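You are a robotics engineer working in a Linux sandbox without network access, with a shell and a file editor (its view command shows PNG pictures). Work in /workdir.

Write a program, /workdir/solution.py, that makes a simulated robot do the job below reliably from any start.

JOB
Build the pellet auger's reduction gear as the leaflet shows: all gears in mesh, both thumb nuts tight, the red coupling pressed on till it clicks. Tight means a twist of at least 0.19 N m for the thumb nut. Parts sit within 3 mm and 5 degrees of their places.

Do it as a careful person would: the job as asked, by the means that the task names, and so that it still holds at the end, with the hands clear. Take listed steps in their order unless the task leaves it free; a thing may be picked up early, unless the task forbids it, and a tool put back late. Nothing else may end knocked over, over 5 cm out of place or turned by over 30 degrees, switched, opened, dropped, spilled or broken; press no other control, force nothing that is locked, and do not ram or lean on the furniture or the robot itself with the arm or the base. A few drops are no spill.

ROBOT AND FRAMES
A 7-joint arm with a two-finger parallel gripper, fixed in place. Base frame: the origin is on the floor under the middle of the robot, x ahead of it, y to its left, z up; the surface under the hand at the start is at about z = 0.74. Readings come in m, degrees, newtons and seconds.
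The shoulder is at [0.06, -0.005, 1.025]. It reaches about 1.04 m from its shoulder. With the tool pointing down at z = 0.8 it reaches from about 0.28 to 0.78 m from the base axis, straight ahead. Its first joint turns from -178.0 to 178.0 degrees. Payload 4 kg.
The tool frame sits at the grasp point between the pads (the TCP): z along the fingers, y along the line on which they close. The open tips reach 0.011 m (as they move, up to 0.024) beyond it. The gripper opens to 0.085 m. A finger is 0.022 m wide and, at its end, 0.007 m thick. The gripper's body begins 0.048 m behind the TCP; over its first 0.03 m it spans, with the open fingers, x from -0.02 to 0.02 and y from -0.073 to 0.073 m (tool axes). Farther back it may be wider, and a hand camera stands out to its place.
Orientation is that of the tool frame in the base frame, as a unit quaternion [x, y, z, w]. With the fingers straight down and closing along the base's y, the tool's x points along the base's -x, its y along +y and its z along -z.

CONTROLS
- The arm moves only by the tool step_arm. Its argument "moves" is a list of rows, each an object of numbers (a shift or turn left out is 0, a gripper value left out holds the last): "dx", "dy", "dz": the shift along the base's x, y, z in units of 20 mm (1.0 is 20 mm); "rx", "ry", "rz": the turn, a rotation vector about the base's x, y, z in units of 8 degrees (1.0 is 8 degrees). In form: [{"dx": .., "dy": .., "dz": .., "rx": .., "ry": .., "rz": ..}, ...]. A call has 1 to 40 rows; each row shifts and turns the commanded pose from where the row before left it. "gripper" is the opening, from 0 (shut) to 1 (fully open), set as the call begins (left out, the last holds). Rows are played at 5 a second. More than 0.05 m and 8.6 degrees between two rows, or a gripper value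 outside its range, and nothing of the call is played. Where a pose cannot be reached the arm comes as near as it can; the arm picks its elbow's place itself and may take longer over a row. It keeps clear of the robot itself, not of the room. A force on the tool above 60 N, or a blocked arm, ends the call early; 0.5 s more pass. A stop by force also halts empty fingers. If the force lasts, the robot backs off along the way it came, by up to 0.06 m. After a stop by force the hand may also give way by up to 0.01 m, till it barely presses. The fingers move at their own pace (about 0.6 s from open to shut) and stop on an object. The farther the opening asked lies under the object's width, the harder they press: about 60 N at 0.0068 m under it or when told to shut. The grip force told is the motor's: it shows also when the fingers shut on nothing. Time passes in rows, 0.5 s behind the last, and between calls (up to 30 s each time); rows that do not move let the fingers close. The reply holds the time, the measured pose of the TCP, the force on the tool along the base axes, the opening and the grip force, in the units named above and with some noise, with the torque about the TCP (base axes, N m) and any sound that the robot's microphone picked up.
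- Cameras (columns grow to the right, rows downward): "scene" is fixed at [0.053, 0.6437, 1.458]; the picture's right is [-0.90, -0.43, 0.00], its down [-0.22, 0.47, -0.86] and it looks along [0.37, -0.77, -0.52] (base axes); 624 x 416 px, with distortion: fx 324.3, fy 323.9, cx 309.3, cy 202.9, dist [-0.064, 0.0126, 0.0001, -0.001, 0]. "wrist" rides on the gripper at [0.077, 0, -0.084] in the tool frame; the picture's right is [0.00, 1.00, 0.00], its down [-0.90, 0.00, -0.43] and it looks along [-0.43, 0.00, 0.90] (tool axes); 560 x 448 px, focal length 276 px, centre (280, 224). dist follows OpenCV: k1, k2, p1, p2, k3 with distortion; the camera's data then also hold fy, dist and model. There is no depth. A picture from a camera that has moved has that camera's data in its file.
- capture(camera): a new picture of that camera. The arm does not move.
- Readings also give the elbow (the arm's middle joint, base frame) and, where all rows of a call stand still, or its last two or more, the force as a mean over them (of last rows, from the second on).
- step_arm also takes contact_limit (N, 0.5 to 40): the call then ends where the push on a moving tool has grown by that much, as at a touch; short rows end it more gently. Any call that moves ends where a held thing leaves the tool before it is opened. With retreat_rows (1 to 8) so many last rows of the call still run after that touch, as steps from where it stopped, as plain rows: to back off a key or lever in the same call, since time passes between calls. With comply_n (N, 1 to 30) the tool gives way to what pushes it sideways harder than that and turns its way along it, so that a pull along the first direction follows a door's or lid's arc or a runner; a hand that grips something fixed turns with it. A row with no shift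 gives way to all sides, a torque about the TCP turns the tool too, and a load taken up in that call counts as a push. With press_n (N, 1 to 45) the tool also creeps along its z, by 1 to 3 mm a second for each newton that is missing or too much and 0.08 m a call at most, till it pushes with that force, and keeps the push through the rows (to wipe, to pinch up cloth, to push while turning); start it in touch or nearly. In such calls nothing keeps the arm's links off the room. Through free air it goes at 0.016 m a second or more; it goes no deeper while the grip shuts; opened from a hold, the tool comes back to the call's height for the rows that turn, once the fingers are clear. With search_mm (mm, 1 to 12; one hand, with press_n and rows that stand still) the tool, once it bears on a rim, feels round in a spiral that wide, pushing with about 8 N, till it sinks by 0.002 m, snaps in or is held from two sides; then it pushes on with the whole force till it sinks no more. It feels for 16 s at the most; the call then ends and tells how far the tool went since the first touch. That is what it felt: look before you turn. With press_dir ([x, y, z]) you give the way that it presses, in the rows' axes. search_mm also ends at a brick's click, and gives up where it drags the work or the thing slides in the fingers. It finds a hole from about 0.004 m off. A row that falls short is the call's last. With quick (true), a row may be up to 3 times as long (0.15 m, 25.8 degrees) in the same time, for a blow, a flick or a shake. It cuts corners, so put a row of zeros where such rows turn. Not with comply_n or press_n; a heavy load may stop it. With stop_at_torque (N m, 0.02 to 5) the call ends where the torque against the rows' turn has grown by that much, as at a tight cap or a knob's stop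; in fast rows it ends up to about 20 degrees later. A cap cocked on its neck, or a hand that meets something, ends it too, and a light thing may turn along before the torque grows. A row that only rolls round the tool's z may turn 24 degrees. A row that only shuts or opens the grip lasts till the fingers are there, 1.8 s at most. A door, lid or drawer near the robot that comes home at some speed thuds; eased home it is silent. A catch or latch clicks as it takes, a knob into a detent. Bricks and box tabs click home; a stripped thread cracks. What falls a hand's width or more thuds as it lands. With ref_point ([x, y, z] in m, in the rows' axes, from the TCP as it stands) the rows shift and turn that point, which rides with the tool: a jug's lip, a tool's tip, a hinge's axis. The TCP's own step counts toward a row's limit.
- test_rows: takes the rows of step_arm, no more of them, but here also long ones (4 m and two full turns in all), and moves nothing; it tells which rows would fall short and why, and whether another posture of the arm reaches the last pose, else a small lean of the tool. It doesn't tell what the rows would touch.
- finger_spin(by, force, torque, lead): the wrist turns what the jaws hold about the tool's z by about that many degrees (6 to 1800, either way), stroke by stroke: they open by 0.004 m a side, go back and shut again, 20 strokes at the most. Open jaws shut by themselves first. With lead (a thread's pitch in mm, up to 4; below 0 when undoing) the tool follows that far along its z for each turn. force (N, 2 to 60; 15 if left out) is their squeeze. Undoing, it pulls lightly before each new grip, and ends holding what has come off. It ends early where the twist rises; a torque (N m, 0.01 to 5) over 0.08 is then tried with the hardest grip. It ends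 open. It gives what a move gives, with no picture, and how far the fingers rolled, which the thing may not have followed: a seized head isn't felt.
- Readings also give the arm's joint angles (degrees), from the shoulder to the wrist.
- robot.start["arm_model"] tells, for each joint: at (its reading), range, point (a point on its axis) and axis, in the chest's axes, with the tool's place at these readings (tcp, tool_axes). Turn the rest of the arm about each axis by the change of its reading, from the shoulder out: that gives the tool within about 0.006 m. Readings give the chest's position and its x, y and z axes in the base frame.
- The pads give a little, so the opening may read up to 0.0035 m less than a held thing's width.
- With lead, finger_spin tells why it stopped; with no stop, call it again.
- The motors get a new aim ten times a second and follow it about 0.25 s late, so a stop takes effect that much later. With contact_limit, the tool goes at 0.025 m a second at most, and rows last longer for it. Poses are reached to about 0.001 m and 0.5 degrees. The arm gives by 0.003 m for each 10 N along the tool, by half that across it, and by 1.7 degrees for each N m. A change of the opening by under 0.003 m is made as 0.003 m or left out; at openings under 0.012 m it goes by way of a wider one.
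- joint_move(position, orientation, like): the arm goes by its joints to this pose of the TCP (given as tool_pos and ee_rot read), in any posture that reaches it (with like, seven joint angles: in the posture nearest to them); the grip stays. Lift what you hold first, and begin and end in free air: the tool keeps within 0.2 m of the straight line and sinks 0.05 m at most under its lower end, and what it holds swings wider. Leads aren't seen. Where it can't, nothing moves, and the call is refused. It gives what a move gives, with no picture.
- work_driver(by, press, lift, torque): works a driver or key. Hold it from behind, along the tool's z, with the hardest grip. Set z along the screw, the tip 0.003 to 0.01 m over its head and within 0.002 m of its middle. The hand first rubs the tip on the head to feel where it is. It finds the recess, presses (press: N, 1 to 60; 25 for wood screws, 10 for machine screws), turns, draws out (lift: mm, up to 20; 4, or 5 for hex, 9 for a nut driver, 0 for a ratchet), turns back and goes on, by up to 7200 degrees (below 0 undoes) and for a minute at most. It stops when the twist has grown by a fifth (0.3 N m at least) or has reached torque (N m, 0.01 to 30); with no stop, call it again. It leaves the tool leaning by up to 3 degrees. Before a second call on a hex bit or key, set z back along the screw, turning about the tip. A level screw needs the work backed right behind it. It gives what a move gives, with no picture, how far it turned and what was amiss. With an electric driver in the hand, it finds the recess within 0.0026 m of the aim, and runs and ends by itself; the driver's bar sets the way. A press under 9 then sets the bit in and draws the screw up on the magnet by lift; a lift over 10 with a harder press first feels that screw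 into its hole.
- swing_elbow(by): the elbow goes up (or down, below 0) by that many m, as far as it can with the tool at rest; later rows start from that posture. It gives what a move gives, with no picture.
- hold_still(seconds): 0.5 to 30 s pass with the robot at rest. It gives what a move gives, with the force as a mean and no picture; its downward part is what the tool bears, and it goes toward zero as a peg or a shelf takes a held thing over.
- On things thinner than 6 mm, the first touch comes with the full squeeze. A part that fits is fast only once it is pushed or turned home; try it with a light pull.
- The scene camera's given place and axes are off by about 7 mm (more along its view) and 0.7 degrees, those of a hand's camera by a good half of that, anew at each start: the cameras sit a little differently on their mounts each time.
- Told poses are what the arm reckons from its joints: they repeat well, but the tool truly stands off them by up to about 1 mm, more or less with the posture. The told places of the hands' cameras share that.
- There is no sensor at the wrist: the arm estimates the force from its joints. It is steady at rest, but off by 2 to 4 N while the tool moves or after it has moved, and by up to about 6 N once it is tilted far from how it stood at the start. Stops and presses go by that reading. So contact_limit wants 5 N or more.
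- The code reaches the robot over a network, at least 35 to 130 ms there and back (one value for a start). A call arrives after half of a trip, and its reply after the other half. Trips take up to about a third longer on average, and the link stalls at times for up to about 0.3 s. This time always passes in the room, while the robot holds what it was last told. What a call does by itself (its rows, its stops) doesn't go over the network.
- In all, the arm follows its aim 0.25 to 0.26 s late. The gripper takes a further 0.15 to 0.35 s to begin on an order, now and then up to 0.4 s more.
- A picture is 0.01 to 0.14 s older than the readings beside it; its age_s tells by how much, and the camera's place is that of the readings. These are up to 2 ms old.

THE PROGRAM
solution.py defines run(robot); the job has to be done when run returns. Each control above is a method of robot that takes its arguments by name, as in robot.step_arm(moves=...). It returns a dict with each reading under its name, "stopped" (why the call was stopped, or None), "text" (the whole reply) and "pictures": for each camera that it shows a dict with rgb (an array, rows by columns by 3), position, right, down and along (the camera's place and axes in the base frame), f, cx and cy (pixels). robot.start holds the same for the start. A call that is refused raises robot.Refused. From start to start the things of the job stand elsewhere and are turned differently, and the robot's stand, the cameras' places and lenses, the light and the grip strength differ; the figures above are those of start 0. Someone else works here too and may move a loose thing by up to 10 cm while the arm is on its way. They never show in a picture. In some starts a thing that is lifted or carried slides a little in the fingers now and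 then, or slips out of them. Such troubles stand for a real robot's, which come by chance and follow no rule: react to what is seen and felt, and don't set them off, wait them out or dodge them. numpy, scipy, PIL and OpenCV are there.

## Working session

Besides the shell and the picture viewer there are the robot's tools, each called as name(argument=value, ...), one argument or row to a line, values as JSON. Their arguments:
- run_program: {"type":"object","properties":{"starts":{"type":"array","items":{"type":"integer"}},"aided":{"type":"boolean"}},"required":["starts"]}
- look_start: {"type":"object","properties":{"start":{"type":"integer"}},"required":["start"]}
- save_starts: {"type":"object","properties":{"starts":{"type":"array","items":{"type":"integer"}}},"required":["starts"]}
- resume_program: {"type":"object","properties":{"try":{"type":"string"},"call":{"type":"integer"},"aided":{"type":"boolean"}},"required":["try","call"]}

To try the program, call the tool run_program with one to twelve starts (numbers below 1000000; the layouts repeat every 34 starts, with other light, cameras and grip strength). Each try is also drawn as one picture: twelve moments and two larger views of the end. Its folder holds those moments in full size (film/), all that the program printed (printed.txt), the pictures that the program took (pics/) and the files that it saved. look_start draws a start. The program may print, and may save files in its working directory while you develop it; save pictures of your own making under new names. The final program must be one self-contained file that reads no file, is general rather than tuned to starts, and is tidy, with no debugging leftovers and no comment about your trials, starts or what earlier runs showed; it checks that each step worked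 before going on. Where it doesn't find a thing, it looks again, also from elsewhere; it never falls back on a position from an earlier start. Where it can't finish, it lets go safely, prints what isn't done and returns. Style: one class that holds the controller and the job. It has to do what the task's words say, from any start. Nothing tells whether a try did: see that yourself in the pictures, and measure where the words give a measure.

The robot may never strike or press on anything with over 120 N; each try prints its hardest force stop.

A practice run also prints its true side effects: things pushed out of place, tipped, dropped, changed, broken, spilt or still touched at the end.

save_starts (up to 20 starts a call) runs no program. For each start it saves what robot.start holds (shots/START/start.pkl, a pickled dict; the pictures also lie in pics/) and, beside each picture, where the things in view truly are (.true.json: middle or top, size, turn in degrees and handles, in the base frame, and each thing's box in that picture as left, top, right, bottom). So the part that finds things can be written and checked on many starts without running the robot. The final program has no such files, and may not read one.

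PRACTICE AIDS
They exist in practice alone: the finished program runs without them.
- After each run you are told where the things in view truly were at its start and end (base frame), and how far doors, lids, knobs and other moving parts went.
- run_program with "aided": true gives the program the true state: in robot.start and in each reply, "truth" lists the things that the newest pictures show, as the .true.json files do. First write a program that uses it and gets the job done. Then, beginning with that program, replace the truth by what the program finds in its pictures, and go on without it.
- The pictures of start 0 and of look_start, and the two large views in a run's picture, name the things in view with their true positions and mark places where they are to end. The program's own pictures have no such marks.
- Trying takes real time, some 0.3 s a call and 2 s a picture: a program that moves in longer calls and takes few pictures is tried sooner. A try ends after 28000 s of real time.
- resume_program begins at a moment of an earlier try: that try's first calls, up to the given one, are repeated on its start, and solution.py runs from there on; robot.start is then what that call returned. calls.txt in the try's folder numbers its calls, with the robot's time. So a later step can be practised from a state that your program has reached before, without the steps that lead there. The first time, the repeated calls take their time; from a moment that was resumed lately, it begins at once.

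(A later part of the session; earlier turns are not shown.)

```bash
cd /workdir && cat src/shapes.py src/fit.py
```

```text
"""Builds the pellet auger's reduction gear with a wrist camera and a two-finger gripper."""
from collections import Counter
from contextlib import suppress
from functools import lru_cache, partial
from itertools import product
from operator import itemgetter
from types import SimpleNamespace as Record

import cv2
import numpy as np
from scipy import ndimage
from scipy.spatial.transform import Rotation

MM = 0.001
UP = np.array([0.0, 0.0, 1.0])
TABLE = 0.740
CORNERS = np.array(list(product((-1, 1), repeat=3)))
FIRST = itemgetter(0)

# ------------------------------------------------------------------------------------------------
# Shapes. Sizes are in mm; z runs up from the underside of a thing as it sits when fitted.
# ------------------------------------------------------------------------------------------------

# Round things: a first point (r, z), then (r, z, material of the stretch that ends there).
PROFILES = {
    'bearing': [(5.2, 0), (7.6, 0, 'steel'), (10.5, 0, 'black'), (12.8, 0, 'steel'),
                (12.8, 8, 'steel'), (10.5, 8, 'steel'), (7.6, 8, 'black'), (5.2, 8, 'steel'),
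                (5.2, 0, 'bore')],
    'pin': [(0, 0), (2.6, 0, 'steel'), (3.9, 1.5, 'steel'), (3.9, 55.5, 'steel'),
            (2.6, 57, 'steel'), (0, 57, 'steel')],
    'short spacer': [(4.3, 0), (7.4, 0, 'brass'), (7.4, 13, 'brass'), (4.3, 13, 'brass'),
                     (4.3, 0, 'bore')],
    'long spacer': [(4.5, 0), (8.8, 0, 'black'), (8.8, 41, 'black'), (4.5, 41, 'black'),
                    (4.5, 0, 'bore')],
    'wheel': [(0, 0), (3.5, 0, 'steel'), (4.85, 1.5, 'steel'), (4.85, 9, 'steel'),
              (27, 9, 'brass'), (27, 19.5, 'brass'), (6.75, 19.5, 'brass'), (6.75, 44, 'steel'),
              (4.85, 44, 'steel'), (4.85, 75, 'steel'), (3.5, 76.5, 'steel'), (0, 76.5, 'steel')],
    'double gear': [(4.2, 0), (11.2, 0, 'nylon'), (11.2, 14.5, 'nylon'), (27, 14.5, 'nylon'),
                    (27, 25.5, 'nylon'), (7.2, 25.5, 'nylon'), (7.2, 27, 'nylon'),
                    (4.2, 27, 'nylon'), (4.2, 0, 'bore')],
    'pinion': [(0, 0), (3.5, 0, 'steel'), (4.85, 1.5, 'steel'), (4.85, 7.5, 'steel'),
               (7, 7.5, 'steel'), (7, 31, 'steel'), (11.2, 31, 'black'), (11.2, 45, 'black'),
               (4.85, 45, 'black'), (4.85, 68.5, 'steel'), (3.5, 70, 'steel'), (0, 70, 'steel')],
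    'nut': [(4.3, 0), (7.4, 0, 'brass'), (7.4, 7, 'brass'), (12.4, 7, 'brass'),
            (12.4, 17, 'brass'), (4.3, 17, 'brass'), (4.3, 0, 'bore')],
    'coupling': [(0, 16), (5.2, 16, 'bore'), (5.2, 0, 'bore'), (12.4, 0, 'red'), (12.4, 15, 'red'),
                 (12.4, 20, 'black'), (12.4, 24, 'red'), (0, 24, 'red')],
    'stud': [(0, 0), (4, 0, 'steel'), (4, 63, 'steel'), (0, 63, 'steel')],
    'pin holder': [(4.3, 0), (11, 0, 'wood'), (11, 14, 'wood'), (4.3, 14, 'wood'),
                   (4.3, 0, 'bore')],
    'shaft holder': [(5, 0), (12, 0, 'wood'), (12, 11, 'wood'), (5, 11, 'wood'), (5, 0, 'bore')],
    'peg': [(0, 0), (3.2, 0, 'wood'), (3.2, 10, 'wood'), (0, 10, 'wood')],
}
# Toothed rims, by the radius that stands for them in a profile: teeth, root and tip radius.
TEETH = {27: (27, 24.5, 29), 11.2: (11, 8.5, 13)}
# The rim of each gear whose teeth are fitted: its radius, and the heights of its two faces.
RIMS = {'wheel': (27, 9, 19.5), 'double gear': (27, 14.5, 25.5), 'pinion': (11.2, 31, 45)}
# Flat things: half length, half width, height, corner radius, material, holes as (x, r, z).
SLABS = {
    'base': (132, 40, 16, 9, 'green', [(x, r, z) for s in (-1, 1) for x, r, z in (
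        (s * 57.5, 13.4, 16), (s * 19.2, 4.3, 16))]),
    'plate': (125, 23, 10, 7, 'steel', [(x, r, z) for s in (-1, 1) for x, r, z in (
        (s * 57.5, 13.3, 10), (s * 57.5, 7.3, 5), (s * 19.2, 4.3, 10), (s * 111, 4.75, 10))]),
    'label': (18, 9, 0.2, 1, 'red', []),
    'board': (115, 140, 12, 0, 'board', []),
    'sheet': (225, 165, 1, 0, 'print', []),
}


def unit(v):
    return v / (np.linalg.norm(v, axis=-1, keepdims=True) + 1e-12)


def turn(axis, degrees):
    """The matrix of a turn about the x, y or z axis."""
    i, j = {'x': (1, 2), 'y': (2, 0), 'z': (0, 1)}[axis]
    c, s, matrix = np.cos(np.radians(degrees)), np.sin(np.radians(degrees)), np.eye(3)
    matrix[i, i], matrix[i, j], matrix[j, i], matrix[j, j] = c, -s, s, c
    return matrix


def heading(v):
    return np.degrees(np.arctan2(v[1], v[0]))


def angle(a, b):
    return np.degrees(np.arccos(np.clip(unit(a) @ unit(b), -1, 1)))


def thing(kind, place, axes=np.eye(3)):
    """A thing whose underside's middle is at place; the third of its axes is its own up."""
    return Record(kind=kind, p=np.array(place, float), R=np.array(axes, float))


def local(item, x, y, z):
    """The point of a thing at x, y, z mm in its own frame."""
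    return item.p + item.R @ np.array([x, y, z]) * MM


@lru_cache(None)
def stretches(kind):
    """Rows r0, z0, r1, z1 (m) of a round thing's profile."""
    corners = np.array([point[:2] for point in PROFILES[kind]], float) * MM
    return np.hstack([corners[:-1], corners[1:]])


@lru_cache(None)
def height(kind):
    return SLABS[kind][2] * MM if kind in SLABS else stretches(kind)[:, 1::2].max()


@lru_cache(None)
def half_size(kind):
    """Half the sides (m) of the box round a thing."""
    if kind in SLABS:
        return np.array([SLABS[kind][0] * MM, SLABS[kind][1] * MM, height(kind) / 2])
    radius = TEETH[RIMS[kind][0]][2] * MM if kind in RIMS else stretches(kind)[:, 0].max()
    return np.array([radius, radius, height(kind) / 2])


def middle(item):
    return item.p + item.R[:, 2] * height(item.kind) / 2


def enter_box(half, origins, rays):
    """The length at which rays enter a box round the origin, and the axis that they cross."""
    rays = np.where(abs(rays) < 1e-9, 1e-9, rays)
    a, b = (-half - origins) / rays, (half - origins) / rays
    near, far = np.minimum(a, b), np.maximum(a, b).min(1)
    length = near.max(1)
    return np.where((length < far) & (length > 0), length, np.inf), near.argmax(1)


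def cast(kind, eye, rays):
    """Where rays, in a thing's own frame, first meet it: their length, the stretch, its normal."""
    if kind in SLABS:
        length, axis = enter_box(half_size(kind), eye - UP * height(kind) / 2, rays)
        return length, 0 * axis, -np.eye(3)[axis] * np.sign(rays)
    r0, z0, r1, z1 = stretches(kind).T[:, :, None]
    (ox, oy, oz), (dx, dy, dz) = eye, rays.T
    a, b, c = dx * dx + dy * dy + 1e-12, ox * dx + oy * dy, ox * ox + oy * oy
    taper = (r1 - r0) / np.where(z0 == z1, np.inf, z1 - z0)
    start, growth = r0 + taper * (oz - z0), taper * dz
    with np.errstate(invalid='ignore', divide='ignore'):
        flat = (z0 - oz) / dz
        rr = c + flat * (2 * b + a * flat)
        on_face = (z0 == z1) & (rr >= np.minimum(r0, r1) ** 2) & (rr <= np.maximum(r0, r1) ** 2)
        a, b, c = a - growth * growth, b - start * growth, c - start * start
        wall = (-b - np.sign(z1 - z0) * np.sqrt(b * b - a * c)) / a
        z = oz + wall * dz
        on_wall = (z0 != z1) & (z >= np.minimum(z0, z1)) & (z <= np.maximum(z0, z1))
    lengths = np.where(on_face, flat, np.where(on_wall, wall, np.inf))
    lengths[lengths <= 0] = np.inf
    length, stretch = lengths.min(0), lengths.argmin(0)
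    outward = unit((eye + rays * np.minimum(length, 9)[:, None]) * [1, 1, 0])
    return length, stretch, unit(outward * (z1 - z0)[stretch] + UP * (r0 - r1)[stretch])


def circle(r, z, step, x=0.0):
    around = np.linspace(0, 2 * np.pi, max(8, int(2 * np.pi * r / step)), endpoint=False)
    c, s, zero = np.cos(around), np.sin(around), 0 * around
    return np.c_[x + r * c, r * s, z + zero, -s, c, zero]


def line(a, b, step):
    a, b = np.array(a, float), np.array(b, float)
    count = max(1, int(round(np.linalg.norm(b - a) / step)))
    share = (np.arange(count)[:, None] + 0.5) / count
    return np.c_[a + share * (b - a), np.tile(unit(b - a), (count, 1))]


@lru_cache(None)
def creases(kind, step):
    """Points and directions (rows of six, m) along the edges that are fixed on a thing."""
    if kind in SLABS:
        x, y, z, corner, _, holes = SLABS[kind]
        rows = [line((corner - x, side, z), (x - corner, side, z), 2 * step) for side in (-y, y)]
        rows += [line((end, corner - y, z), (end, y - corner, z), 2 * step) for end in (-x, x)]
        rows += [circle(r, level, step, place) for place, r, level in holes]
    else:
        corners = sorted({point[:2] for point in PROFILES[kind] if point[0] > 0})
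        rows = [circle(r, z, step) for r, z in corners if r not in TEETH]
    return np.vstack(rows) * [MM, MM, MM, 1, 1, 1]


@lru_cache(None)
def flanks(kind, z):
    """Rows like creases along the flanks of a gear's teeth, on its face at height z."""
    count, root, tip = TEETH[RIMS[kind][0]]
    tooth = np.vstack([line((root + 0.4, side * 2.0, z), (tip - 0.4, side * 0.7, z), 1.8)
                       for side in (-1, 1)]).reshape(-1, 3)
    rows = np.vstack([tooth @ turn('z', 360 * k / count).T for k in range(count)])
    return rows.reshape(-1, 6) * [MM, MM, MM, 1, 1, 1]


def outline(kind, eye, step, teeth=True):
    """The edges of a thing that an eye (in the thing's frame) sees, as rows like creases."""
    rows = [creases(kind, step)]
    if kind in SLABS:
        return rows[0]
    away, distance = np.hypot(*eye[:2]), np.linalg.norm(eye)
    for r, z0, r1, z1 in stretches(kind):
        if z1 > z0 and r1 == r and away > 2 * r:
            r += MM * (round(r / MM, 2) in TEETH)
            for around in np.arctan2(eye[1], eye[0]) + np.arccos(r / away) * np.array([-1, 1]):
                x, y = r * np.cos(around), r * np.sin(around)
                rows.append(line((x, y, z0), (x, y, z1), step * MM * distance / away))
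    if teeth and kind in RIMS:
        rows.append(flanks(kind, RIMS[kind][1 + int(eye[2] > RIMS[kind][1] * MM)]))
    rows = np.vstack(rows)
    return rows[cast(kind, eye, rows[:, :3] - eye)[0] > 1 - 0.6 * MM / distance]


def pieces_of(item):
    """A thing, and for the base its label and two studs as well."""
    fixed = (('label', -110, -27.5), ('stud', -111, 0), ('stud', 111, 0)) * (item.kind == 'base')
    return [item] + [thing(kind, local(item, x, y, 16), item.R) for kind, x, y in fixed]


def hidden(points, eye, items):
    """Which points have one of the things between them and the eye."""
    out = np.zeros(len(points), bool)
    for item in items:
        length = cast(item.kind, (eye - item.p) @ item.R, (points - eye) @ item.R)[0]
        out |= length < 1 - MM / np.linalg.norm(points - eye, axis=1)
    return out


def box_skin(low, high, step):
    """Points on the faces of a box."""
    grid = np.stack(np.meshgrid(*[np.linspace(a, b, int(np.ceil((b - a) / step)) + 1)
                                  for a, b in zip(low, high)]), -1).reshape(-1, 3)
    return grid[((grid == low) | (grid == high)).any(1)]


@lru_cache(None)
def skin(kind):
    """Points all over a thing, in its own frame; a toothed rim counts as full."""
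    if kind in SLABS:
        return box_skin(half_size(kind) * [-1, -1, 0], half_size(kind) * [1, 1, 2], 2 * MM)
    corners = [(TEETH[r][2] if r in TEETH else r, z) for r, z, *_ in PROFILES[kind]]
    rings = [np.linspace(a, b, int(np.hypot(*np.subtract(a, b)) / 2) + 2)
             for a, b in zip(corners, corners[1:])]
    return np.vstack([circle(r, z, 2)[:, :3] for r, z in np.vstack(rings)]) * MM


def spread(item, points):
    """Points of a thing's or the tool's own frame, in the frame that it stands in."""
    return item.p + points @ item.R.T


def patch(centre, half, step, leaflet=None):
    """A square piece of the ground plan in cells, rows along y.

    free tells where things may stand: not on the robot's stand, nor in or behind the leaflet.
    top is the height of the table and the leaflet.
    """
    corner, cells = np.array(centre[:2]) - half, int(2 * half / step) + 1
    places = (corner + np.indices((cells, cells)).T * step).astype('f4')
    free, top = np.linalg.norm(places, axis=2) > 0.22, np.full((cells, cells), TABLE, 'f4')
    if leaflet:
        along, back = np.moveaxis((places - leaflet.p[:2]) @ leaflet.R[:2, :2], 2, 0)
        aside = abs(along) - leaflet.length / 2
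        free &= (back < -0.004) | (aside > 0.01 + back / 2)
        top += (aside < 0.012) * np.clip((back + 0.008) * 1.7, 0, 0.275)
    return Record(corner=corner, step=step, cells=cells, free=free, top=top)


def cell(area, points):
    """The rows and columns of an area's cells that points lie over."""
    index = np.clip((points[..., :2] - area.corner) / area.step + 0.5, 0, area.cells - 1).astype(int)
    return index[..., 1], index[..., 0]


def relief(area, items, margin):
    """An area with things standing on it.

    top holds their heights, spread sideways by a margin; floor those of the table and boards.
    """
    top, floor = area.top.copy(), np.full_like(area.top, TABLE)
    for piece in [piece for item in items for piece in pieces_of(item)]:
        points = spread(piece, skin(piece.kind))
        np.maximum.at(top, cell(area, points), points[:, 2].astype('f4'))
        if piece.kind == 'board':
            corners = spread(piece, CORNERS * (half_size('board') - 0.003))
            corners = cv2.convexHull(np.c_[cell(area, corners)[::-1]].astype('i4'))
            cv2.fillConvexPoly(floor, corners, piece.p[2] + height('board'))
    wide = 2 * round(margin / area.step) + 1
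    return Record(**{**vars(area), 'top': cv2.dilate(top, np.ones((wide, wide))), 'floor': floor})


def clash(ground, points):
    """How far points would have to rise to be clear of a relief; below 0 if they are."""
    return float((ground.top[cell(ground, points)] - points[:, 2]).max())


def hull(area, items, leaflet, margin):
    """The cells of an area that lie among things and the leaflet's foot, or within a margin."""
    points = [spread(item, CORNERS * half_size(item.kind)) for item in items]
    if leaflet:
        points.append(spread(leaflet, CORNERS * [leaflet.length / 2, 0, 0]))
    points = (np.vstack(points)[:, :2] - area.corner) / area.step
    outside = np.ones(area.free.shape, 'u1')
    cv2.fillConvexPoly(outside, cv2.convexHull(points.round().astype('i4')), 0)
    return cv2.distanceTransform(outside, cv2.DIST_L2, 5) <= margin / area.step


def finger_reach(opening):
    """How far the finger tips stand beyond the tool's centre point."""
    return np.sqrt(0.0575 ** 2 - (opening / 2 - 0.0057) ** 2) - 0.033


def hand_boxes(opening):
    """The hand as boxes in the tool frame: rows of the lowest, then the highest corner."""
    y, z = opening / 2 / MM, finger_reach(opening) / MM
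    finger = [(11, y, y + 7, z - 40, z), (8.5, y + 7, y + 13, z - 50, z - 9),
              (13.5, y + 5, y + 32, z - 60, z - 45), (19.5, y / 2, y + 12, -66, z - 47),
              (14, 20, 58 + y * 0.36, -80, z - 55)]
    rows = [(-x, min(s * y0, s * y1), z0, x, max(s * y0, s * y1), z1)
            for x, y0, y1, z0, z1 in finger for s in (-1, 1)]
    rows += [(-38, -45, -150, 38, 45, -62), (30, -46, -125, 98, 46, -74),
             (-47, -47, -330, 47, 47, -150)]
    return np.array(rows) * MM


# ------------------------------------------------------------------------------------------------
# Pictures, and the fit of a shape's edges to them
# ------------------------------------------------------------------------------------------------

ROWS = 380
EDGE = 0.035
MOUNT_SLACK = np.array([0.004] * 3 + [0.008] * 3)
FLAT = np.array([0.01, 0.01, 1e-5, 1e-5, 1e-5, 0.1])
LEVEL = np.array([0.004, 0.004, 0.004, 1e-5, 1e-5, 0.1])
FREE = np.array([0.004, 0.004, 0.004, 0.2, 0.2, 0.1])


def make_view(picture, tool, opening, mount):
    """A wrist picture, taken with the tool at that pose, made ready for measuring."""
    left, _, right = np.linalg.svd(np.c_[picture['right'], picture['down'], picture['along']])
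    view = Record(rgb=picture['rgb'][:ROWS], f=picture['f'], cx=picture['cx'], cy=picture['cy'],
                  told=(np.array(picture['position'], float), left @ right))
    place_view(view, mount)
    view.image = np.sqrt(view.rgb.astype('f4') / 255 + 0.02)
    v, u = np.mgrid[ROWS - 140:ROWS:2, 0:view.rgb.shape[1]:2] + 0.5
    rays, eye = rays_at(view, u.ravel(), v.ravel()) @ tool.R, (view.eye - tool.p) @ tool.R
    depth = np.min([enter_box((box[3:] - box[:3]) / 2, eye - (box[3:] + box[:3]) / 2, rays)[0]
                    for box in hand_boxes(opening)[:-3]], axis=0)
    depth = cv2.erode(np.minimum(depth, 9).reshape(u.shape).astype('f4'), np.ones((3, 3)))
    view.hand = np.zeros(view.rgb.shape[:2], 'f2')
    view.hand[2:, 2:-2] = 9
    view.hand[-140:-2, 2:-2] = depth.repeat(2, 0).repeat(2, 1)[:-2, 2:-2]
    view.hand[-2:] = 0
    return view


def place_view(view, mount):
    """Corrects the told place of the camera by how it sits on its mount: a shift, then a turn."""
    eye, axes = view.told
    view.eye = eye + axes @ mount[:3]
    view.axes = axes @ Rotation.from_rotvec(mount[3:]).as_matrix()


def rays_at(view, u, v):
    return np.c_[(u - view.cx) / view.f, (v - view.cy) / view.f, np.ones(np.size(u))] @ view.axes.T


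def project(view, points):
    """Pixel columns and rows of points, and their depth."""
    x, y, z = np.moveaxis((points - view.eye) @ view.axes, -1, 0)
    z = np.maximum(z, 1e-3)
    return view.cx + view.f * x / z, view.cy + view.f * y / z, z


def pixel(view, u, v):
    """The flat index of the nearest pixel; what lies outside falls on the picture's border."""
    rows, columns = view.hand.shape
    return (np.clip(v + 0.5, 0, rows - 1).astype(int) * columns
            + np.clip(u + 0.5, 0, columns - 1).astype(int))


def in_sight(view, points):
    u, v, z = project(view, points)
    return view.hand.flat[pixel(view, u, v)] > z


def sample(image, u, v):
    return cv2.remap(image, np.atleast_2d(u).astype('f4'), np.atleast_2d(v).astype('f4'),
                     cv2.INTER_LINEAR, borderMode=cv2.BORDER_REPLICATE)


def edge_offsets(view, item, others, reach):
    """How far the picture's edges lie from a thing's, looked for within reach pixels.

    Gives the edge points, the pixels that each gains across its edge per m of shift, the
    offsets and how distinct each edge is (0 to 1).
    """
    eye = (view.eye - item.p) @ item.R
    step = float(np.clip(round(2.2 * np.linalg.norm(eye) / view.f / MM * 2) / 2, 1, 4))
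    rows = outline(item.kind, eye, step)
    points, along = item.p + rows[:, :3] @ item.R.T, rows[:, 3:] @ item.R.T
    seen = in_sight(view, points) & ~hidden(points, view.eye, others)
    points, along = points[seen], along[seen]
    u, v, z = project(view, points)
    if not len(points):
        return points, points, u, u
    right, down, ahead = view.axes.T
    du = (view.f * right - (u - view.cx)[:, None] * ahead) / z[:, None]
    dv = (view.f * down - (v - view.cy)[:, None] * ahead) / z[:, None]
    nu, nv = unit(np.c_[-(dv * along).sum(1), (du * along).sum(1)]).T[:, :, None]
    s = np.arange(-np.ceil(reach) - 1, np.ceil(reach) + 1.1, 0.5)
    strip = sum(sample(view.image, u[:, None] + nu * s + side * nv, v[:, None] + nv * s - side * nu)
                for side in (-0.7, 0.7)) / 2
    slope = np.linalg.norm(strip[:, 2:] - strip[:, :-2], axis=2)
    s, inner = s[2:-2], slope[:, 1:-1]
    sharp = ((inner >= slope[:, :-2]) & (inner > slope[:, 2:])) / (1 + EDGE ** 2 / (inner ** 2 + 1e-9))
    best = (sharp * inner ** 0.3 * np.exp(-(s / reach) ** 2)).argmax(1)
    k = np.arange(len(best))
    a, b, c = slope[k, best], slope[k, best + 1], slope[k, best + 2]
    offset = s[best] + np.clip(0.25 * (a - c) / np.minimum(a - 2 * b + c, -1e-6), -0.3, 0.3)
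    return points, nu * du + nv * dv, offset, sharp[k, best]


def set_teeth(item, views):
    """Spins a gear about its axis so that its teeth lie where the pictures show them."""
    radius, *faces = RIMS[item.kind]
    count, root, _ = TEETH[radius]
    wave = 0
    for view in views:
        z = faces[int((view.eye - item.p) @ item.R[:, 2] > faces[0] * MM)]
        ring = circle(radius, z, 0.7)[:, :3] * MM
        rings = [item.p + (ring * [r / radius, r / radius, 1]) @ item.R.T for r in (radius, root - 1.2)]
        tooth, face = (sample(view.image, *project(view, points)[:2])[0] for points in rings)
        gap = np.linalg.norm(tooth - face, axis=1)
        wave -= (in_sight(view, rings[0]) * (gap - gap.mean())
                 * np.exp(1j * count * np.arctan2(ring[:, 1], ring[:, 0]))).sum()
    item.R = item.R @ turn('z', np.degrees(np.angle(wave)) / count)


def refine(item, views, slack, others=(), reaches=(4, 3, 2, 1.5, 1), frame=np.eye(3), mount=None):
    """Moves a thing till its edges lie on the pictures' edges.

    slack is how far it may be off: three shifts (m) and three turns (rad) along frame's axes.
    If the camera's mount is given, that is fitted too. Sets match, the share of edges found.
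    """
    item.match = 0.0
    if not views:
        return item
    count = 6 if mount is None else 12
    stiffness = np.diag(1 / np.r_[slack, MOUNT_SLACK][:count] ** 2)
    moved = np.zeros(count) if mount is None else np.r_[np.zeros(6), mount]
    for reach in reaches:
        if item.kind in RIMS:
            set_teeth(item, views)
        pivot = middle(item)
        pieces = pieces_of(item)
        rows, offsets, weights = [], [], []
        for view, piece in product(views, pieces):
            blockers = [other for other in [*pieces[2:], *others] if other is not piece]
            points, gain, offset, weight = edge_offsets(view, piece, blockers, reach)
            rows.append(np.c_[gain @ frame, np.cross(points - pivot, gain) @ frame, -gain @ view.axes,
                              -np.cross(points - view.eye, gain) @ view.axes][:, :count])
            offsets.append(offset)
            weights.append(weight)
        rows, offsets, weights = np.vstack(rows), np.hstack(offsets), np.hstack(weights)
        step, scale = np.zeros(count), max(0.5, reach / 2.5)
        for _ in range(4):
            w = weights / (1 + ((offsets - rows @ step) / scale) ** 2) / (2 * scale) ** 2
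            normal = rows.T @ (rows * w[:, None]) + stiffness
            step = np.linalg.solve(normal, rows.T @ (w * offsets) - stiffness @ moved)
        moved += step
        spin = Rotation.from_rotvec(frame @ step[3:6]).as_matrix()
        item.p, item.R = pivot + frame @ step[:3] + spin @ (item.p - pivot), spin @ item.R
        if mount is not None:
            mount[:] = moved[6:]
            for view in views:
                place_view(view, mount)
    item.match = float(weights @ np.exp(-((offsets - rows @ step) / 0.8) ** 2) / (len(weights) + 10))
    return item


def hand_view(view, tool):
    """A view in the frame of the tool, with a map of the edges that run across the picture."""
    gx, gy = ((cv2.Sobel(view.image, -1, dx, 1 - dx, scale=1 / 8) ** 2).sum(2) for dx in (1, 0))
    ridges = np.sqrt(gy / (gx + gy + (0.6 * EDGE) ** 2)) * (gx + gy) ** 0.2
    ridges = cv2.GaussianBlur(ridges, (0, 0), 0.8) - cv2.GaussianBlur(ridges, (0, 0), 2.5)
    return Record(**{**vars(view), 'eye': (view.eye - tool.p) @ tool.R, 'axes': tool.R.T @ view.axes,
                     'ridges': ridges})


def imprint(held, view, tool):
    """How a part looks that has just been gripped: points in its own frame, and the edges there."""
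    view = hand_view(view, tool)
    v, u = np.indices(view.hand.shape).reshape(2, -1)
    rays = rays_at(view, u, v)
    near = np.flatnonzero(np.linalg.norm(np.cross(unit(rays), middle(held) - view.eye), axis=1)
                          < np.linalg.norm(half_size(held.kind)))
    depth = np.full(view.hand.shape, 9, 'f4')
    depth.flat[near] = np.minimum(cast(held.kind, (view.eye - held.p) @ held.R, rays[near] @ held.R)[0], 9)
    depth = cv2.erode(depth, np.ones((5, 1))).ravel()
    on = np.flatnonzero(depth < view.hand.ravel())
    on = on[::len(on) // 6000 * 2 + 1]
    return (view.eye + rays[on] * depth[on, None] - held.p) @ held.R, view.ridges.flat[on]


def fit_held(held, view, tool):
    """A held part's pose in the tool's frame, found by comparing a picture with its imprint.

    One picture hardly tells a shift along the line of sight, so the likeliest move comes first:
    down under its weight. A shift to the side or a swing has to show better than that.
    """
    view, (points, ridges) = hand_view(view, tool), held.imprint
    frame = turn('y', heading(-tool.R[2, [2, 0]]))
    pads, tries = UP * (finger_reach(held.width) - 0.006), []
    shifts = [shift for shift in np.arange(-8, 20, 0.5) if abs(shift) > 1.2]
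    moves = [(0, 0, 0)] + [(0, sunk, 0) for sunk in shifts] + [(aside, 0, 0) for aside in shifts if aside < 8.5]
    arm = bulk(held) - pads
    swings = [swing for swing in (-25, -18, -12, -7, -3, 3, 7, 12, 18, 25)
              if (turn('y', swing) @ arm - arm) @ frame[:, 2] > 0.00007 * abs(swing)]
    moves += product([0], range(-2, 16), swings)
    for aside, sunk, swing in moves:
        spin = turn('y', swing)
        item = Record(**{**vars(held), 'R': spin @ held.R,
                         'p': pads + spin @ (held.p - pads) + frame @ [aside, 0, sunk] * MM})
        places = spread(item, points)
        seen = sample(view.ridges, *project(view, places)[:2])[0] * in_sight(view, places)
        item.match = float(unit(seen) @ unit(ridges))
        doubt = (0.06 * bool(aside or sunk or swing) + 0.004 * abs(sunk) + 0.015 * abs(aside)
                 + 0.06 * bool(aside) + (0.12 + 0.004 * abs(swing)) * bool(swing))
        tries.append((item.match - doubt, item))
    return max(tries, key=FIRST)[1]
```

```bash
cd /workdir && cat src/find.py
```

```text
# ------------------------------------------------------------------------------------------------
# Finding things: which shape, in which pose, best explains the colours and edges in the pictures
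# ------------------------------------------------------------------------------------------------

# How each surface looks beside the room's mean tone, as blobs in hundredths: the share, the
# middle (brightness, warmth, greenness) and the spread along these three.
COLOURS = {
    'table': [(77, -8, 4, 0, 16, 7, 2), (11, -48, 6, 0, 25, 9, 2),
              (6, -25, 23, 2, 20, 9, 2), (5, 17, -23, -2, 23, 11, 3),
              (2, -110, 17, 0, 29, 13, 4)],
    'board': [(84, 40, -19, 5, 12, 5, 2), (14, 12, -13, 5, 17, 5, 2),
              (1, -31, -8, 5, 25, 10, 2)],
    'board side': [(53, -31, -11, 3, 34, 11, 2), (47, -101, 7, 4, 34, 13, 4)],
    'green': [(66, 18, -51, 12, 16, 5, 2), (25, 43, -47, 7, 16, 5, 3),
              (9, -40, -53, 14, 36, 7, 3)],
    'green side': [(63, -103, -42, 15, 53, 15, 6), (37, -91, -8, 2, 45, 11, 4)],
    'steel': [(67, 62, -46, 1, 18, 5, 2), (24, -1, -41, 1, 26, 11, 2),
              (5, -54, -16, 1, 52, 18, 5), (4, -60, -55, -2, 28, 13, 2)],
    'steel side': [(31, -72, -3, 0, 32, 17, 4), (29, -14, -6, 5, 27, 13, 3),
                   (26, 6, -41, 1, 39, 9, 3), (15, -46, -53, 11, 33, 8, 3)],
    'brass': [(35, 17, 35, 25, 24, 12, 5), (27, -24, 64, 30, 33, 13, 4),
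              (23, 53, -1, 18, 17, 13, 5), (15, 73, -39, 5, 12, 8, 3)],
    'brass side': [(33, -30, 15, 11, 46, 24, 9), (28, -94, 86, 27, 28, 19, 9),
                   (27, -124, 60, 6, 21, 21, 7), (13, -161, 36, -14, 16, 21, 10)],
    'nylon': [(92, 73, -45, 2, 11, 5, 2), (8, 24, -33, 4, 33, 6, 2)],
    'nylon side': [(56, 48, -40, 3, 23, 6, 2), (34, -17, -26, 5, 29, 8, 2),
                   (10, -107, -6, 5, 43, 17, 4)],
    'black': [(56, -24, -48, 0, 42, 8, 2), (27, -62, -68, -4, 23, 9, 2),
              (16, -98, -38, -2, 57, 24, 4)],
    'black side': [(37, -95, -15, 0, 47, 20, 4), (36, -182, -37, 0, 16, 10, 5),
                   (28, -158, -18, -4, 25, 24, 7)],
    'red': [(40, 6, 45, -35, 13, 11, 5), (37, -7, 70, -46, 13, 10, 5),
            (23, 28, 13, -23, 14, 12, 6)],
    'red side': [(46, -89, 117, -66, 27, 14, 7), (41, -70, 69, -43, 41, 18, 10),
                 (13, -57, 24, -12, 36, 16, 7)],
    'wood': [(50, 63, -23, 7, 11, 9, 2), (43, 44, -6, 8, 15, 8, 2),
             (7, -9, 18, 9, 27, 14, 3)],
    'wood side': [(43, 33, -9, 7, 24, 10, 2), (36, -21, 15, 7, 27, 11, 2),
                  (22, -76, 44, 10, 28, 12, 3)],
    'bore': [(41, -34, -38, 2, 65, 11, 3), (39, -106, 16, 6, 57, 31, 14),
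             (20, -194, -42, 0, 13, 11, 5)],
}
SURFACES = [*COLOURS, 'print', 'print side']
SHADE_LOW, SHADE_STEP, SHADES = np.array([-2.2, -0.9, -0.8]), np.array([0.1, 0.05, 0.025]), (32, 48, 56)
# The height (mm) on a part's axis at which it stands out most, where that is not its middle.
BULK = {'wheel': 15, 'double gear': 21, 'pinion': 38}
# The least quality of a find from afar, and of one from close by.
LIKELY, SURE = 0.9, 1.17
REVERSIBLE = ('bearing', 'pin', 'short spacer', 'long spacer')


@lru_cache(None)
def likelihoods():
    """The log likelihood of each shade, one row a surface; print can look like anything."""
    shades = SHADE_LOW + (np.indices(SHADES).reshape(3, -1).T[:, None] + 0.5) * SHADE_STEP
    rows = []
    for blobs in COLOURS.values():
        share, centre, spread = np.split(np.array(blobs) / 100, [1, 4], axis=1)
        bell = np.exp(-0.5 * (((shades - centre) / spread) ** 2).sum(2)) / (2 * np.pi) ** 1.5
        rows.append(np.log(bell @ (share[:, 0] / spread.prod(1)) + 0.05))
    return np.array(rows + [np.max(rows, axis=0)] * 2, 'f4')


def tones(rgb):
    """Brightness, warmth and greenness."""
    mix = np.array([[1 / 3, 1, -0.5], [1 / 3, 0, 1], [1 / 3, -1, -0.5]], 'f4')
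    return np.log(rgb.astype('f4') + 16) @ mix


def find_tone(views):
    """The room's mean tone: the one by which the table, boards and base best explain the views."""
    shades = np.vstack([tones(view.rgb[:250:8, ::8]).reshape(-1, 3) for view in views])
    rows = likelihoods()[[SURFACES.index(name) for name in ('table', 'board', 'green')]]
    mixture, tone = np.log([0.55, 0.35, 0.1] @ np.exp(rows)), np.median(shades, 0)
    for step in (1, 0.4, 0.15):
        tone = max(tone + lattice(7, step) * SHADE_STEP * [1, 2, 0.4],
                   key=lambda guess: mixture[shade_index(shades - guess)].mean())
    return tone


def shade_index(shades):
    bins = np.clip((shades - SHADE_LOW) / SHADE_STEP, 0, np.array(SHADES) - 1).astype(int)
    return np.ravel_multi_index(np.moveaxis(bins, -1, 0), SHADES).astype('i4')


def read_view(view, tone):
    """Gives a view the shade of each pixel and the way that its edges run."""
    view.shade = shade_index(tones(view.rgb) - tone)
    gx, gy = (cv2.Sobel(view.image, -1, dx, 1 - dx, scale=1 / 8) for dx in (1, 0))
    xx, xy, yy = (gx * gx).sum(2), (gx * gy).sum(2), (gy * gy).sum(2)
    view.edges = ((xx - yy + 2j * xy) / (xx + yy + EDGE ** 2)).astype('c8')
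    paint(view, [])
    return view


@lru_cache(None)
def surfaces(kind):
    """The surface of each stretch of a thing, where it faces up and where it faces aside."""
    names = [SLABS[kind][4]] if kind in SLABS else [point[2] for point in PROFILES[kind][1:]]
    return np.array([[SURFACES.index(name + side if name != 'bore' else name) for name in names]
                     for side in ('', ' side')])


def paint(view, items, afresh=True):
    """Marks what known things explain in a view, so that no other thing is found in it."""
    if afresh:
        view.depth, view.unclaimed = view.hand.copy(), np.ones(view.hand.shape, bool)
        view.explained = likelihoods()[0][view.shade]
    for item in [piece for item in items for piece in pieces_of(item)]:
        corners = middle(item) + (CORNERS * half_size(item.kind)) @ item.R.T
        u, v, _ = project(view, corners)
        u, v = np.clip(u, 0, view.hand.shape[1] - 1), np.clip(v, 0, ROWS - 1)
        v, u = np.mgrid[int(v.min()):int(v.max()) + 1, int(u.min()):int(u.max()) + 1].reshape(2, -1)
        eye = (view.eye - item.p) @ item.R
        length, stretch, normal = cast(item.kind, eye, rays_at(view, u, v) @ item.R)
        front = length < view.depth[v, u]
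        u, v, surface = u[front], v[front], surfaces(item.kind)[1 * (normal @ item.R[2] < 0.6), stretch]
        view.depth[v, u] = length[front]
        view.explained[v, u] = likelihoods()[surface[front], view.shade[v, u]]
        if len(u):
            u, v, z = project(view, item.p + outline(item.kind, eye, 0.5)[:, :3] @ item.R.T)
            for du, dv in product((-1, 0, 1), repeat=2):
                view.unclaimed.flat[pixel(view, u + du, v + dv)] = False


def gain_map(view, names):
    """How much better than so far one of these surfaces would explain each pixel (-1 to 1)."""
    best = likelihoods()[[SURFACES.index(name) for name in names]].max(0)
    return np.clip((best[view.shade] - view.explained) / 3, -1, 1)


def from_above(views, maps, area, z):
    """The mean of the views' maps over the cells of an area at height z, rows along y."""
    total = np.zeros((area.cells, area.cells, 2), 'f4')
    for view, values in zip(views, maps):
        lens = np.array([[view.f, 0, view.cx], [0, view.f, view.cy], [0, 0, 1]]) @ view.axes.T
        plane = np.c_[np.eye(3)[:, :2] * area.step, np.r_[area.corner, z] - view.eye]
        free = (view.hand > 1).astype('f4')
        total += cv2.warpPerspective(cv2.merge([values * free, free]), lens @ plane, total.shape[:2],
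                                     flags=cv2.INTER_LINEAR | cv2.WARP_INVERSE_MAP)
    return area.free * total[..., 0] / (total[..., 1] + 0.3)


def find_slabs(kind, views, area, count=1, floors=(TABLE,)):
    """Rough poses of the flat things of a kind, the likeliest first."""
    maps = [gain_map(view, [SLABS[kind][4]]) for view in views]
    inner = (2 * half_size(kind)[:2] / area.step).round().astype(int) // 2 * 2 + 1
    outer, centre, guesses = inner + 6, (area.cells / 2,) * 2, []
    for floor in floors:
        plan = from_above(views, maps, area, floor + height(kind))
        for yaw in range(0, 180, 3):
            spin = cv2.getRotationMatrix2D(centre, yaw, 1)
            turned = cv2.warpAffine(plan, spin, plan.shape)
            within = cv2.boxFilter(turned, -1, tuple(inner), normalize=False)
            around = cv2.boxFilter(turned, -1, tuple(outer), normalize=False) - within
            worth = (within - 2 * np.maximum(around, 0)) / inner.prod()
            for _ in range(count):
                _, best, _, (u, v) = cv2.minMaxLoc(worth)
                cv2.circle(worth, (u, v), int(inner.min() * 0.8), -9, -1)
                place = area.corner + cv2.invertAffineTransform(spin) @ [u, v, 1] * area.step
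                guesses.append((best, thing(kind, [*place, floor], turn('z', yaw))))
    found = []
    for worth, item in sorted(guesses, key=lambda guess: -guess[0]):
        if worth > 0.1 and all(np.linalg.norm(item.p - other.p) > 0.18 for other in found):
            found.append(item)
    return found[:count]


def face_label(base, views):
    """Turns the base's frame so that its red label lies where it belongs; False if none shows."""
    redness = []
    for way in (base.R, base.R @ turn('z', 180)):
        spots = np.array([base.p + way @ [x, y, 16] * MM for x in (-122, -110, -98) for y in (-32, -23)])
        redness.append(np.mean([(gain_map(view, ['red']).flat[pixel(view, *project(view, spots)[:2])]
                                 > 0.5) & in_sight(view, spots) for view in views]))
    if redness[1] > redness[0]:
        base.R = base.R @ turn('z', 180)
    return max(redness) > 2 * min(redness)


def cover_plate(rough, views):
    """The pose near a rough one in which the plate, however it leans, best covers what is steel."""
    along = np.linspace(-118, 118, 14)
    face = [(x, y, 5) for x in along for y in (-17, 0, 17)]
    round_it = [(x, y, 5) for x in along for y in (-29, 29)] + list(product((-131, 131), (-15, 0, 15), [5]))
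    maps, draw = [gain_map(view, ['steel']) for view in views], np.random.default_rng(0)
    mean, doubt = np.r_[middle(rough), heading(rough.R[:, 0]), 0, 0], np.array([0.02] * 3 + [10, 15, 15])
    for _ in range(12):
        guesses = mean + doubt * draw.normal(size=(1500, 6))
        axes = Rotation.from_euler('ZYX', guesses[:, 3:], degrees=True).as_matrix()
        points = guesses[:, None, :3] + np.array(face + round_it) * MM @ axes.transpose(0, 2, 1)
        gain = sum(values.ravel()[pixel(view, *project(view, points)[:2])].clip(0) * in_sight(view, points)
                   for view, values in zip(views, maps))
        best = guesses[np.argsort(gain[:, len(face):].mean(1) - gain[:, :len(face)].mean(1))[:60]]
        mean, doubt = best.mean(0), 0.3 * doubt + 0.8 * best.std(0)
    axes = Rotation.from_euler('ZYX', mean[3:], degrees=True).as_matrix()
    return thing('plate', mean[:3] - axes[:, 2] * height('plate') / 2, axes)


def fit_plate(rough, views, others):
    """The plate's pose near a rough one; it may rest on something with one end or one side."""
    reaches = (8, 6, 4, 3, 2, 1.5, 1)
    level = refine(thing('plate', rough.p, rough.R), views, FLAT + np.eye(6)[2] * 0.001, others, reaches)
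    tries = [(level.match + 0.04, level)]
    guesses = [(cover_plate(rough, views), 0.1)] if level.match < 0.6 else []
    for roll, pitch in ((0, 0), (0, 4), (0, -4), (15, 0), (-15, 0)):
        axes = rough.R @ turn('x', roll) @ turn('y', pitch)
        lift = half_size('plate')[:2] @ abs(axes[2, :2])
        guesses.append((thing('plate', rough.p + UP * lift, axes), 0.1 if roll else 1e-5))
    for plate, roll in guesses:
        refine(plate, views, [0.008, 0.008, 0.004, roll, 0.04, 0.1], others, reaches, frame=plate.R)
        if roll < 0.1 or np.hypot(*plate.R[2, :2]) > 0.12:
            tries.append((plate.match - 0.04 * (roll == 0.1), plate))
    return max(tries, key=FIRST)[1]


def find_plate(views, area, others):
    """The plate, as a list of one or none: first looked for lying, then propped up."""
    tries = []
    for count, lifts in ((1, (0, height('board'))), (3, (0.01, 0.03, 0.05))):
        if all(plate.match < 0.5 for plate in tries):
            tries += [fit_plate(rough, nearest_views(views, rough.p, 5), others)
                      for rough in find_slabs('plate', views, area, count, TABLE + np.array(lifts))]
    return sorted((plate for plate in tries if plate.match > 0.35), key=lambda plate: plate.match)[-1:]


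def find_leaflet(views, area):
    """The leaflet's front foot: its middle, and axes along it and toward its back."""
    white = from_above(views, [gain_map(view, ['nylon']) for view in views], area, TABLE) > 0.3
    white = cv2.morphologyEx(white.astype('u1'), cv2.MORPH_CLOSE, np.ones((5, 5)))
    white = cv2.morphologyEx(white, cv2.MORPH_OPEN, np.ones((3, 3)))
    shapes = [cv2.convexHull(shape)[:, 0] for shape
              in cv2.findContours(white, cv2.RETR_EXTERNAL, cv2.CHAIN_APPROX_SIMPLE)[0]]
    best = None
    for shape in shapes:
        if cv2.contourArea(shape) * area.step ** 2 > 0.03:
            corners = area.corner + cv2.approxPolyDP(shape, 2.5, True)[:, 0] * area.step
            for a, b in zip(corners, np.roll(corners, -1, 0)):
                along, length = unit(np.r_[b - a, 0]), np.linalg.norm(b - a)
                back = np.cross(UP, along)
                if back[:2] @ a > 0.5 and length > (best.length if best else 0.25):
                    best = Record(p=np.r_[(a + b) / 2, TABLE], R=np.c_[along, back, UP], length=length)
    return best


def sheet_of(leaflet):
    """The leaflet's printed face, which leans back from its foot, as a list of one or none."""
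    if leaflet is None:
        return []
    axes = leaflet.R @ turn('x', 58)
    return [thing('sheet', leaflet.p + axes[:, 1] * 0.157, axes)]


@lru_cache(None)
def template(kind, slant, fine):
    """What of a round thing shows from slant degrees off its axis, about its bulk.

    Its points are patches on it, patches just beside it, and, if fine, points on its edges.
    """
    size, anchor = np.linalg.norm(half_size(kind)), bulk(thing(kind, [0, 0, 0]))
    across = turn('y', slant)
    eye = anchor + across[:, 2] * 0.3
    step = np.sqrt(half_size(kind)[0] * size / (60 if fine else 16))
    spots = np.moveaxis(np.mgrid[-1.8 * size:1.8 * size:step, -1.5 * size:1.5 * size:step], 0, 2)
    rays = anchor + spots.reshape(-1, 2) @ across[:, :2].T - eye
    length, stretch, normal = cast(kind, eye, rays)
    met = np.isfinite(length)
    away, nearest = ndimage.distance_transform_edt(
        ~ndimage.binary_fill_holes(met.reshape(spots.shape[:2])), step, return_indices=True)
    beside = np.flatnonzero(abs(away.ravel() - 0.0045) < 0.7 * step)
    nearest = np.ravel_multi_index(nearest, away.shape).ravel()[beside]
    edges = outline(kind, eye, 2.0, teeth=False)[:None if fine else 0]
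    points = np.vstack([eye + rays[met] * length[met, None], eye + rays[beside], edges[:, :3]])
    return Record(points=points - anchor, stretch=stretch[met], normal=normal[met], along=edges[:, 3:],
                  beside=surfaces(kind)[0, stretch[nearest]], area=met.sum() * (step / MM) ** 2)


def evidence(kind, axes, places, views, fine=True):
    """How well a round thing with its bulk at each of the places explains the views.

    Gives three rows: the mean gain of its patches, that of its edges, and its gain in all.
    """
    centre, total, weight = places.mean(0), np.zeros((3, len(places))), 1e-9
    for view in views:
        eye = (view.eye - centre) @ axes
        shape = template(kind, int(round(angle(eye, UP) / 4) * 4), fine)
        facing = axes @ turn('z', heading(eye))
        first = np.array(project(view, centre))
        spots = np.array(project(view, centre + shape.points @ facing.T), 'f4')
        u, v, z = spots[:, None] + (np.array(project(view, places)).T - first).T.astype('f4')[..., None]
        index = pixel(view, u, v)
        shown = view.depth.ravel()[index] > z - 0.003
        surface = np.r_[surfaces(kind)[1 * (shape.normal @ facing[2] < 0.6), shape.stretch], shape.beside]
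        on, n = len(shape.stretch), len(surface)
        gain = likelihoods()[surface, view.shade.ravel()[index[:, :n]]] - view.explained.ravel()[index[:, :n]]
        gain = np.clip(gain / 3, -1, 1)
        colour = (gain * shown[:, :n])[:, :on].mean(1) - 0.8 * np.maximum(gain[:, on:], 0).mean(1)
        edge = np.zeros(len(places))
        if fine:
            u, v, _ = project(view, centre + (shape.points[n:] + shape.along * MM) @ facing.T)
            run = np.exp(-2j * np.arctan2(v - spots[1, n:], u - spots[0, n:])).astype('c8')
            index, shown = index[:, n:], shown[:, n:] & view.unclaimed.ravel()[index[:, n:]]
            edge = (-(view.edges.ravel()[index] * run).real * shown).mean(1)
        total += np.array([colour, edge, colour * shape.area + 6 * (edge - 0.15) * len(shape.along)]) / first[2]
        weight += 1 / first[2]
    return total / weight


def axes_along(axis):
    return turn('z', heading(axis)) @ turn('y', angle(axis, UP))


def lattice(count, step):
    return (np.indices((count,) * 3).reshape(3, -1).T - count // 2) * step


def bulk(item):
    return local(item, 0, 0, BULK.get(item.kind, height(item.kind) / 2 / MM))


def lowest(kind, axes):
    """How far under its bulk a round thing reaches."""
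    r, z = stretches(kind)[:, :2].T
    return -((z - BULK.get(kind, height(kind) / 2 / MM) * MM) * axes[2, 2] - r * np.hypot(*axes[:2, 2])).min()


def best_place(kind, way, places, views, fine):
    """Of the places for a part's bulk, with its axis along way: the best worth, way and place."""
    axes = axes_along(way)
    places = places + UP * max(0, TABLE - 0.001 + lowest(kind, axes) - places[:, 2].min())
    worth = evidence(kind, axes, places, views, fine)[2]
    return worth.max(), way, places[worth.argmax()]


def match_part(kind, seed, views, any_way):
    """The best poses of a kind of part near a seed point, and the best one the other way up."""
    ways = [UP, -UP]
    if any_way:
        ways += [turn('z', around) @ turn('y', tilt) @ UP for tilt in np.arange(1, 8) * 22.5
                 for around in np.linspace(0, 360, int(16.5 * np.sin(np.radians(tilt))), endpoint=False)]
    if kind in REVERSIBLE:
        ways = [way for way in ways if way[2] > -0.01]

    def polish(worth, way, place):
        for lean, step in ((12, 0.0025), (6, 0.0012)):
            nearby = [axes_along(way) @ turn('z', around) @ turn('y', lean) @ UP
                      for around in range(0, 360 * any_way, 72)]
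            worth, way, place = max((best_place(kind, w, place + lattice(5, step), views, True)
                                     for w in [way, *nearby]), key=FIRST)
        return worth, way, place

    places = seed + lattice(6, 0.004) + 0.002
    rough = sorted((best_place(kind, way, places, views, not any_way) for way in ways), key=FIRST)
    results = sorted((polish(*guess) for guess in rough[-4 if any_way else -1:]), key=FIRST)[-2:]
    if kind not in REVERSIBLE:
        worth, way, place = results[-1]
        results.append(polish(worth, -way, place))
    items = [thing(kind, place, axes_along(way)) for _, way, place in results]
    for item in items:
        item.p += item.p - bulk(item)
    return items


def judge(item, views, ground):
    """Sets how well a round thing explains the views; hanging in the air or sunk, it does badly."""
    item.colour, item.edge, item.worth = evidence(item.kind, item.R, bulk(item)[None], views)[:, 0]
    points = spread(item, skin(item.kind))
    sunk = np.percentile(ground.floor[cell(ground, points)] - points[:, 2], 93)
    if abs(item.R[2, 2]) > 0.995:
        points = points[np.hypot(*skin(item.kind)[:, :2].T) < 0.009]
    doubt = np.clip(max(-clash(ground, points) - 0.003, sunk - 0.0015) / 0.012, 0, 1)
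    item.quality = item.colour + item.edge + item.match - doubt
    overturned = item.kind not in REVERSIBLE and item.R[2, 2] < -0.5
    likely = (0.85 if overturned else 1) * (1.06 if is_plumb(item) else 1.12 if is_level(item) else 1)
    item.worth = max(item.worth, 0) * (0.3 + item.match) * (1 - doubt) * likely
    return item


def plausible(item):
    return item.match > (0.3 if item.quality > 1.15 else 0.45)


def is_plumb(item):
    return abs(item.R[2, 2]) > 0.9999


def is_level(item):
    return abs(item.R[2, 2]) < 0.001


def swung(item, axis):
    """A round thing turned about its bulk so that it has that axis."""
    other = thing(item.kind, [0, 0, 0], axes_along(axis))
    other.p += bulk(item) - bulk(other)
    return other


def settle(guesses, views, others, ground):
    """The best of some rough poses of a part, once each has been fitted and judged."""
    others = [other for other in others if np.linalg.norm(middle(other) - guesses[0].p) < 0.15]
    reaches = (5, 4, 3, 2, 2, 1.5, 1) if guesses[0].kind in RIMS else (3, 2, 1.5, 1)

    def fitted(item, slack):
        return judge(refine(item, views, slack, others, reaches), views, ground)

    tries = [fitted(swung(item, item.R[:, 2] * UP), LEVEL) for item in guesses[-2:] if abs(item.R[2, 2]) > 0.93]
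    best = max((fitted(item, FREE) for item in guesses), key=lambda item: item.worth)
    if abs(best.R[2, 2]) < 0.45 and 90 in RESTS[best.kind]:
        tries.append(fitted(swung(best, best.R[:, 2] * [1, 1, 0]), LEVEL))
    return max(tries + [best], key=lambda item: item.worth)


def bed_down(item, ground):
    """Puts a thing that lies square exactly on what bears it: pictures tell heights less well."""
    under = cell(ground, bulk(item))
    gap = min(spread(item, skin(item.kind))[:, 2].min() - [ground.top[under], ground.floor[under]], key=abs)
    if (is_plumb(item) or is_level(item)) and abs(gap) < 0.0035:
        item.p = item.p - UP * gap
    return item


def nearest_views(views, point, count=4):
    seeing = [view for view in views if in_sight(view, point + CORNERS * 0.008).all()]
    return sorted(seeing, key=lambda view: np.linalg.norm(view.eye - point))[:count]


def find_seeds(views, area):
    """Points at which the views agree that something small and unexplained stands.

    Each comes with its nearest views and the height of what it could rest on.
    """
    names = ['steel', 'brass', 'nylon', 'red', 'black', 'black side']
    maps = [cv2.GaussianBlur(np.maximum(gain_map(view, names), 0), (0, 0), 2) for view in views]
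    levels = TABLE + np.arange(0.006, 0.09, 0.007)
    votes = np.array([cv2.GaussianBlur(from_above(views, maps, area, z), (0, 0), 0.003 / area.step)
                      for z in levels])
    best, reach, wide = votes.max(0), 2 * int(0.012 / area.step) + 1, 2 * int(0.06 / area.step) + 1
    best = cv2.GaussianBlur(best, (0, 0), 0.002 / area.step) - cv2.blur(votes[1], (wide, wide))
    rows, columns = np.nonzero((best == cv2.dilate(best, np.ones((reach, reach)))) & (best > 0.2))
    seeds = np.c_[area.corner + np.c_[columns, rows] * area.step, levels[votes.argmax(0)[rows, columns]]]
    floors = cv2.dilate(area.top, np.ones((reach * 2 + 1,) * 2))
    seeds = [Record(p=seed, views=nearest_views(views, seed), floor=floors[cell(area, seed)])
             for seed in seeds[np.argsort(-best[rows, columns])]]
    return [seed for seed in seeds if len(seed.views) > 1]


def guess_parts(kind, count, seeds, any_way):
    """Rough poses of a kind of part at the seeds that look most like it, with their views."""
    ways = [UP] + [turn('z', around) @ turn('y', tilt) @ UP for tilt in (45, 90)
                   for around in range(0, 360 * any_way, 60)]
    places = lattice(5, 0.01 if kind in RIMS else 0.004)
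    places = places[abs(places[:, 2] - 0.001) < (0.6 if any_way or kind in RIMS else 0.9) * places.max()]
    rough, taken = [], []
    for seed in seeds[:25 if any_way else 80]:
        tops = [seed.floor + lowest(kind, axes_along(way)) for way in ways]
        rough.append((*max((best_place(kind, way, np.minimum(seed.p, [9, 9, top]) + places, seed.views, not any_way)
                            for way, top in zip(ways, tops)), key=FIRST), seed.views))
    for worth, _, place, near in sorted(rough, key=FIRST, reverse=True):
        if worth > 0 and len(taken) < count and all(np.linalg.norm(place - p) > 0.008 for p in taken):
            taken.append(place)
            yield match_part(kind, place, near, any_way), near


def find_parts(wanted, views, area, known, hints=(), least=LIKELY):
    """Looks for the wanted kinds of round parts: first for those on end, then for the rest.

    Hints are parts as they were last seen; they compete with the fresh guesses.
    """
    wanted, found, ground = list(wanted), [], relief(area, known, area.step)
    hints = [(thing(hint.kind, hint.p, hint.R), nearest_views(views, bulk(hint))) for hint in hints]
    guesses = [(settle([hint], near, known, ground), near) for hint, near in hints if near]
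    for any_way, enough in ((False, 1.55), (False, 1.55), (True, 1.3), (True, least)):
        seeds = find_seeds(views, ground) if wanted else []
        guesses = [(judge(item, near, ground), near) for item, near in guesses if item.kind in wanted
                   and all(np.linalg.norm(bulk(item) - bulk(other)) > 0.008 for other in found)]
        guesses += [(settle(poses, near, known + found, ground), near) for kind in sorted(set(wanted))
                    for poses, near in guess_parts(kind, wanted.count(kind) + 3, seeds, any_way)]
        for item, near in sorted(guesses, key=lambda guess: -guess[0].worth):
            if item.kind in wanted and judge(item, near, ground).quality > enough and plausible(item):
                wanted.remove(item.kind)
                found.append(item)
                for view in views:
                    paint(view, [item], afresh=False)
    return found


def find_fixtures(board, views):
    """The pegs and holders on a board, and the pin that stands in a holder."""
    found = []
    for x, y in product((-78, 0, 78), (-95, 0, 95)):
        place = local(board, x, y, 12)
        near = nearest_views(views, place)
        best = thing('peg', place)
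        if x and near:
            kind = 'shaft holder' if y else 'pin holder'
            places = bulk(thing(kind, place)) + lattice(9, 0.002) * [1, 1, 0]
            _, edge, _ = evidence(kind, np.eye(3), places[::9], near)
            if edge.max() > 0.3:
                best = refine(thing(kind, [*places[::9][edge.argmax(), :2], place[2]]), near, FLAT / 4)
        found.append(best)
    return found


def find_pin(holder, views):
    """The pin that stands in a holder, as a list of one or none."""
    near = nearest_views(views, holder.p + UP * 0.04)
    if not near:
        return []
    pin = refine(thing('pin', holder.p), near, [0.001, 0.001, 0.0005, 0.02, 0.02, 0.01], [holder])
    return [pin] if pin.match > 0.3 else []


def find_on_axis(seated, most, views, others):
    """The best fit of a part in its seat or up to most mm straight above it."""
    tries = [refine(thing(seated.kind, seated.p + UP * up * MM, seated.R), views,
                    [0.0005, 0.0005, 0.001, 0.01, 0.01, 0.003], others, reaches=(2, 1.5, 1))
             for up in np.arange(0, most, 2.5)]
    best = max(tries, key=lambda item: item.match - 0.05 * (item.p[2] > seated.p[2] + 0.002))
    best.quality = best.match + (best.match if best.kind in SLABS
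                                 else evidence(best.kind, best.R, bulk(best)[None], views)[:2].sum())
    return best


def lies_on(part, slab):
    """Whether some of a part is over a flat thing."""
    points = (spread(part, skin(part.kind)[::5]) - slab.p) @ slab.R
    over = (abs(points[:, :2]) < half_size(slab.kind)[:2]).all(1) & (points[:, 2] > height(slab.kind) - MM)
    return part is not slab and bool(over.any())
```

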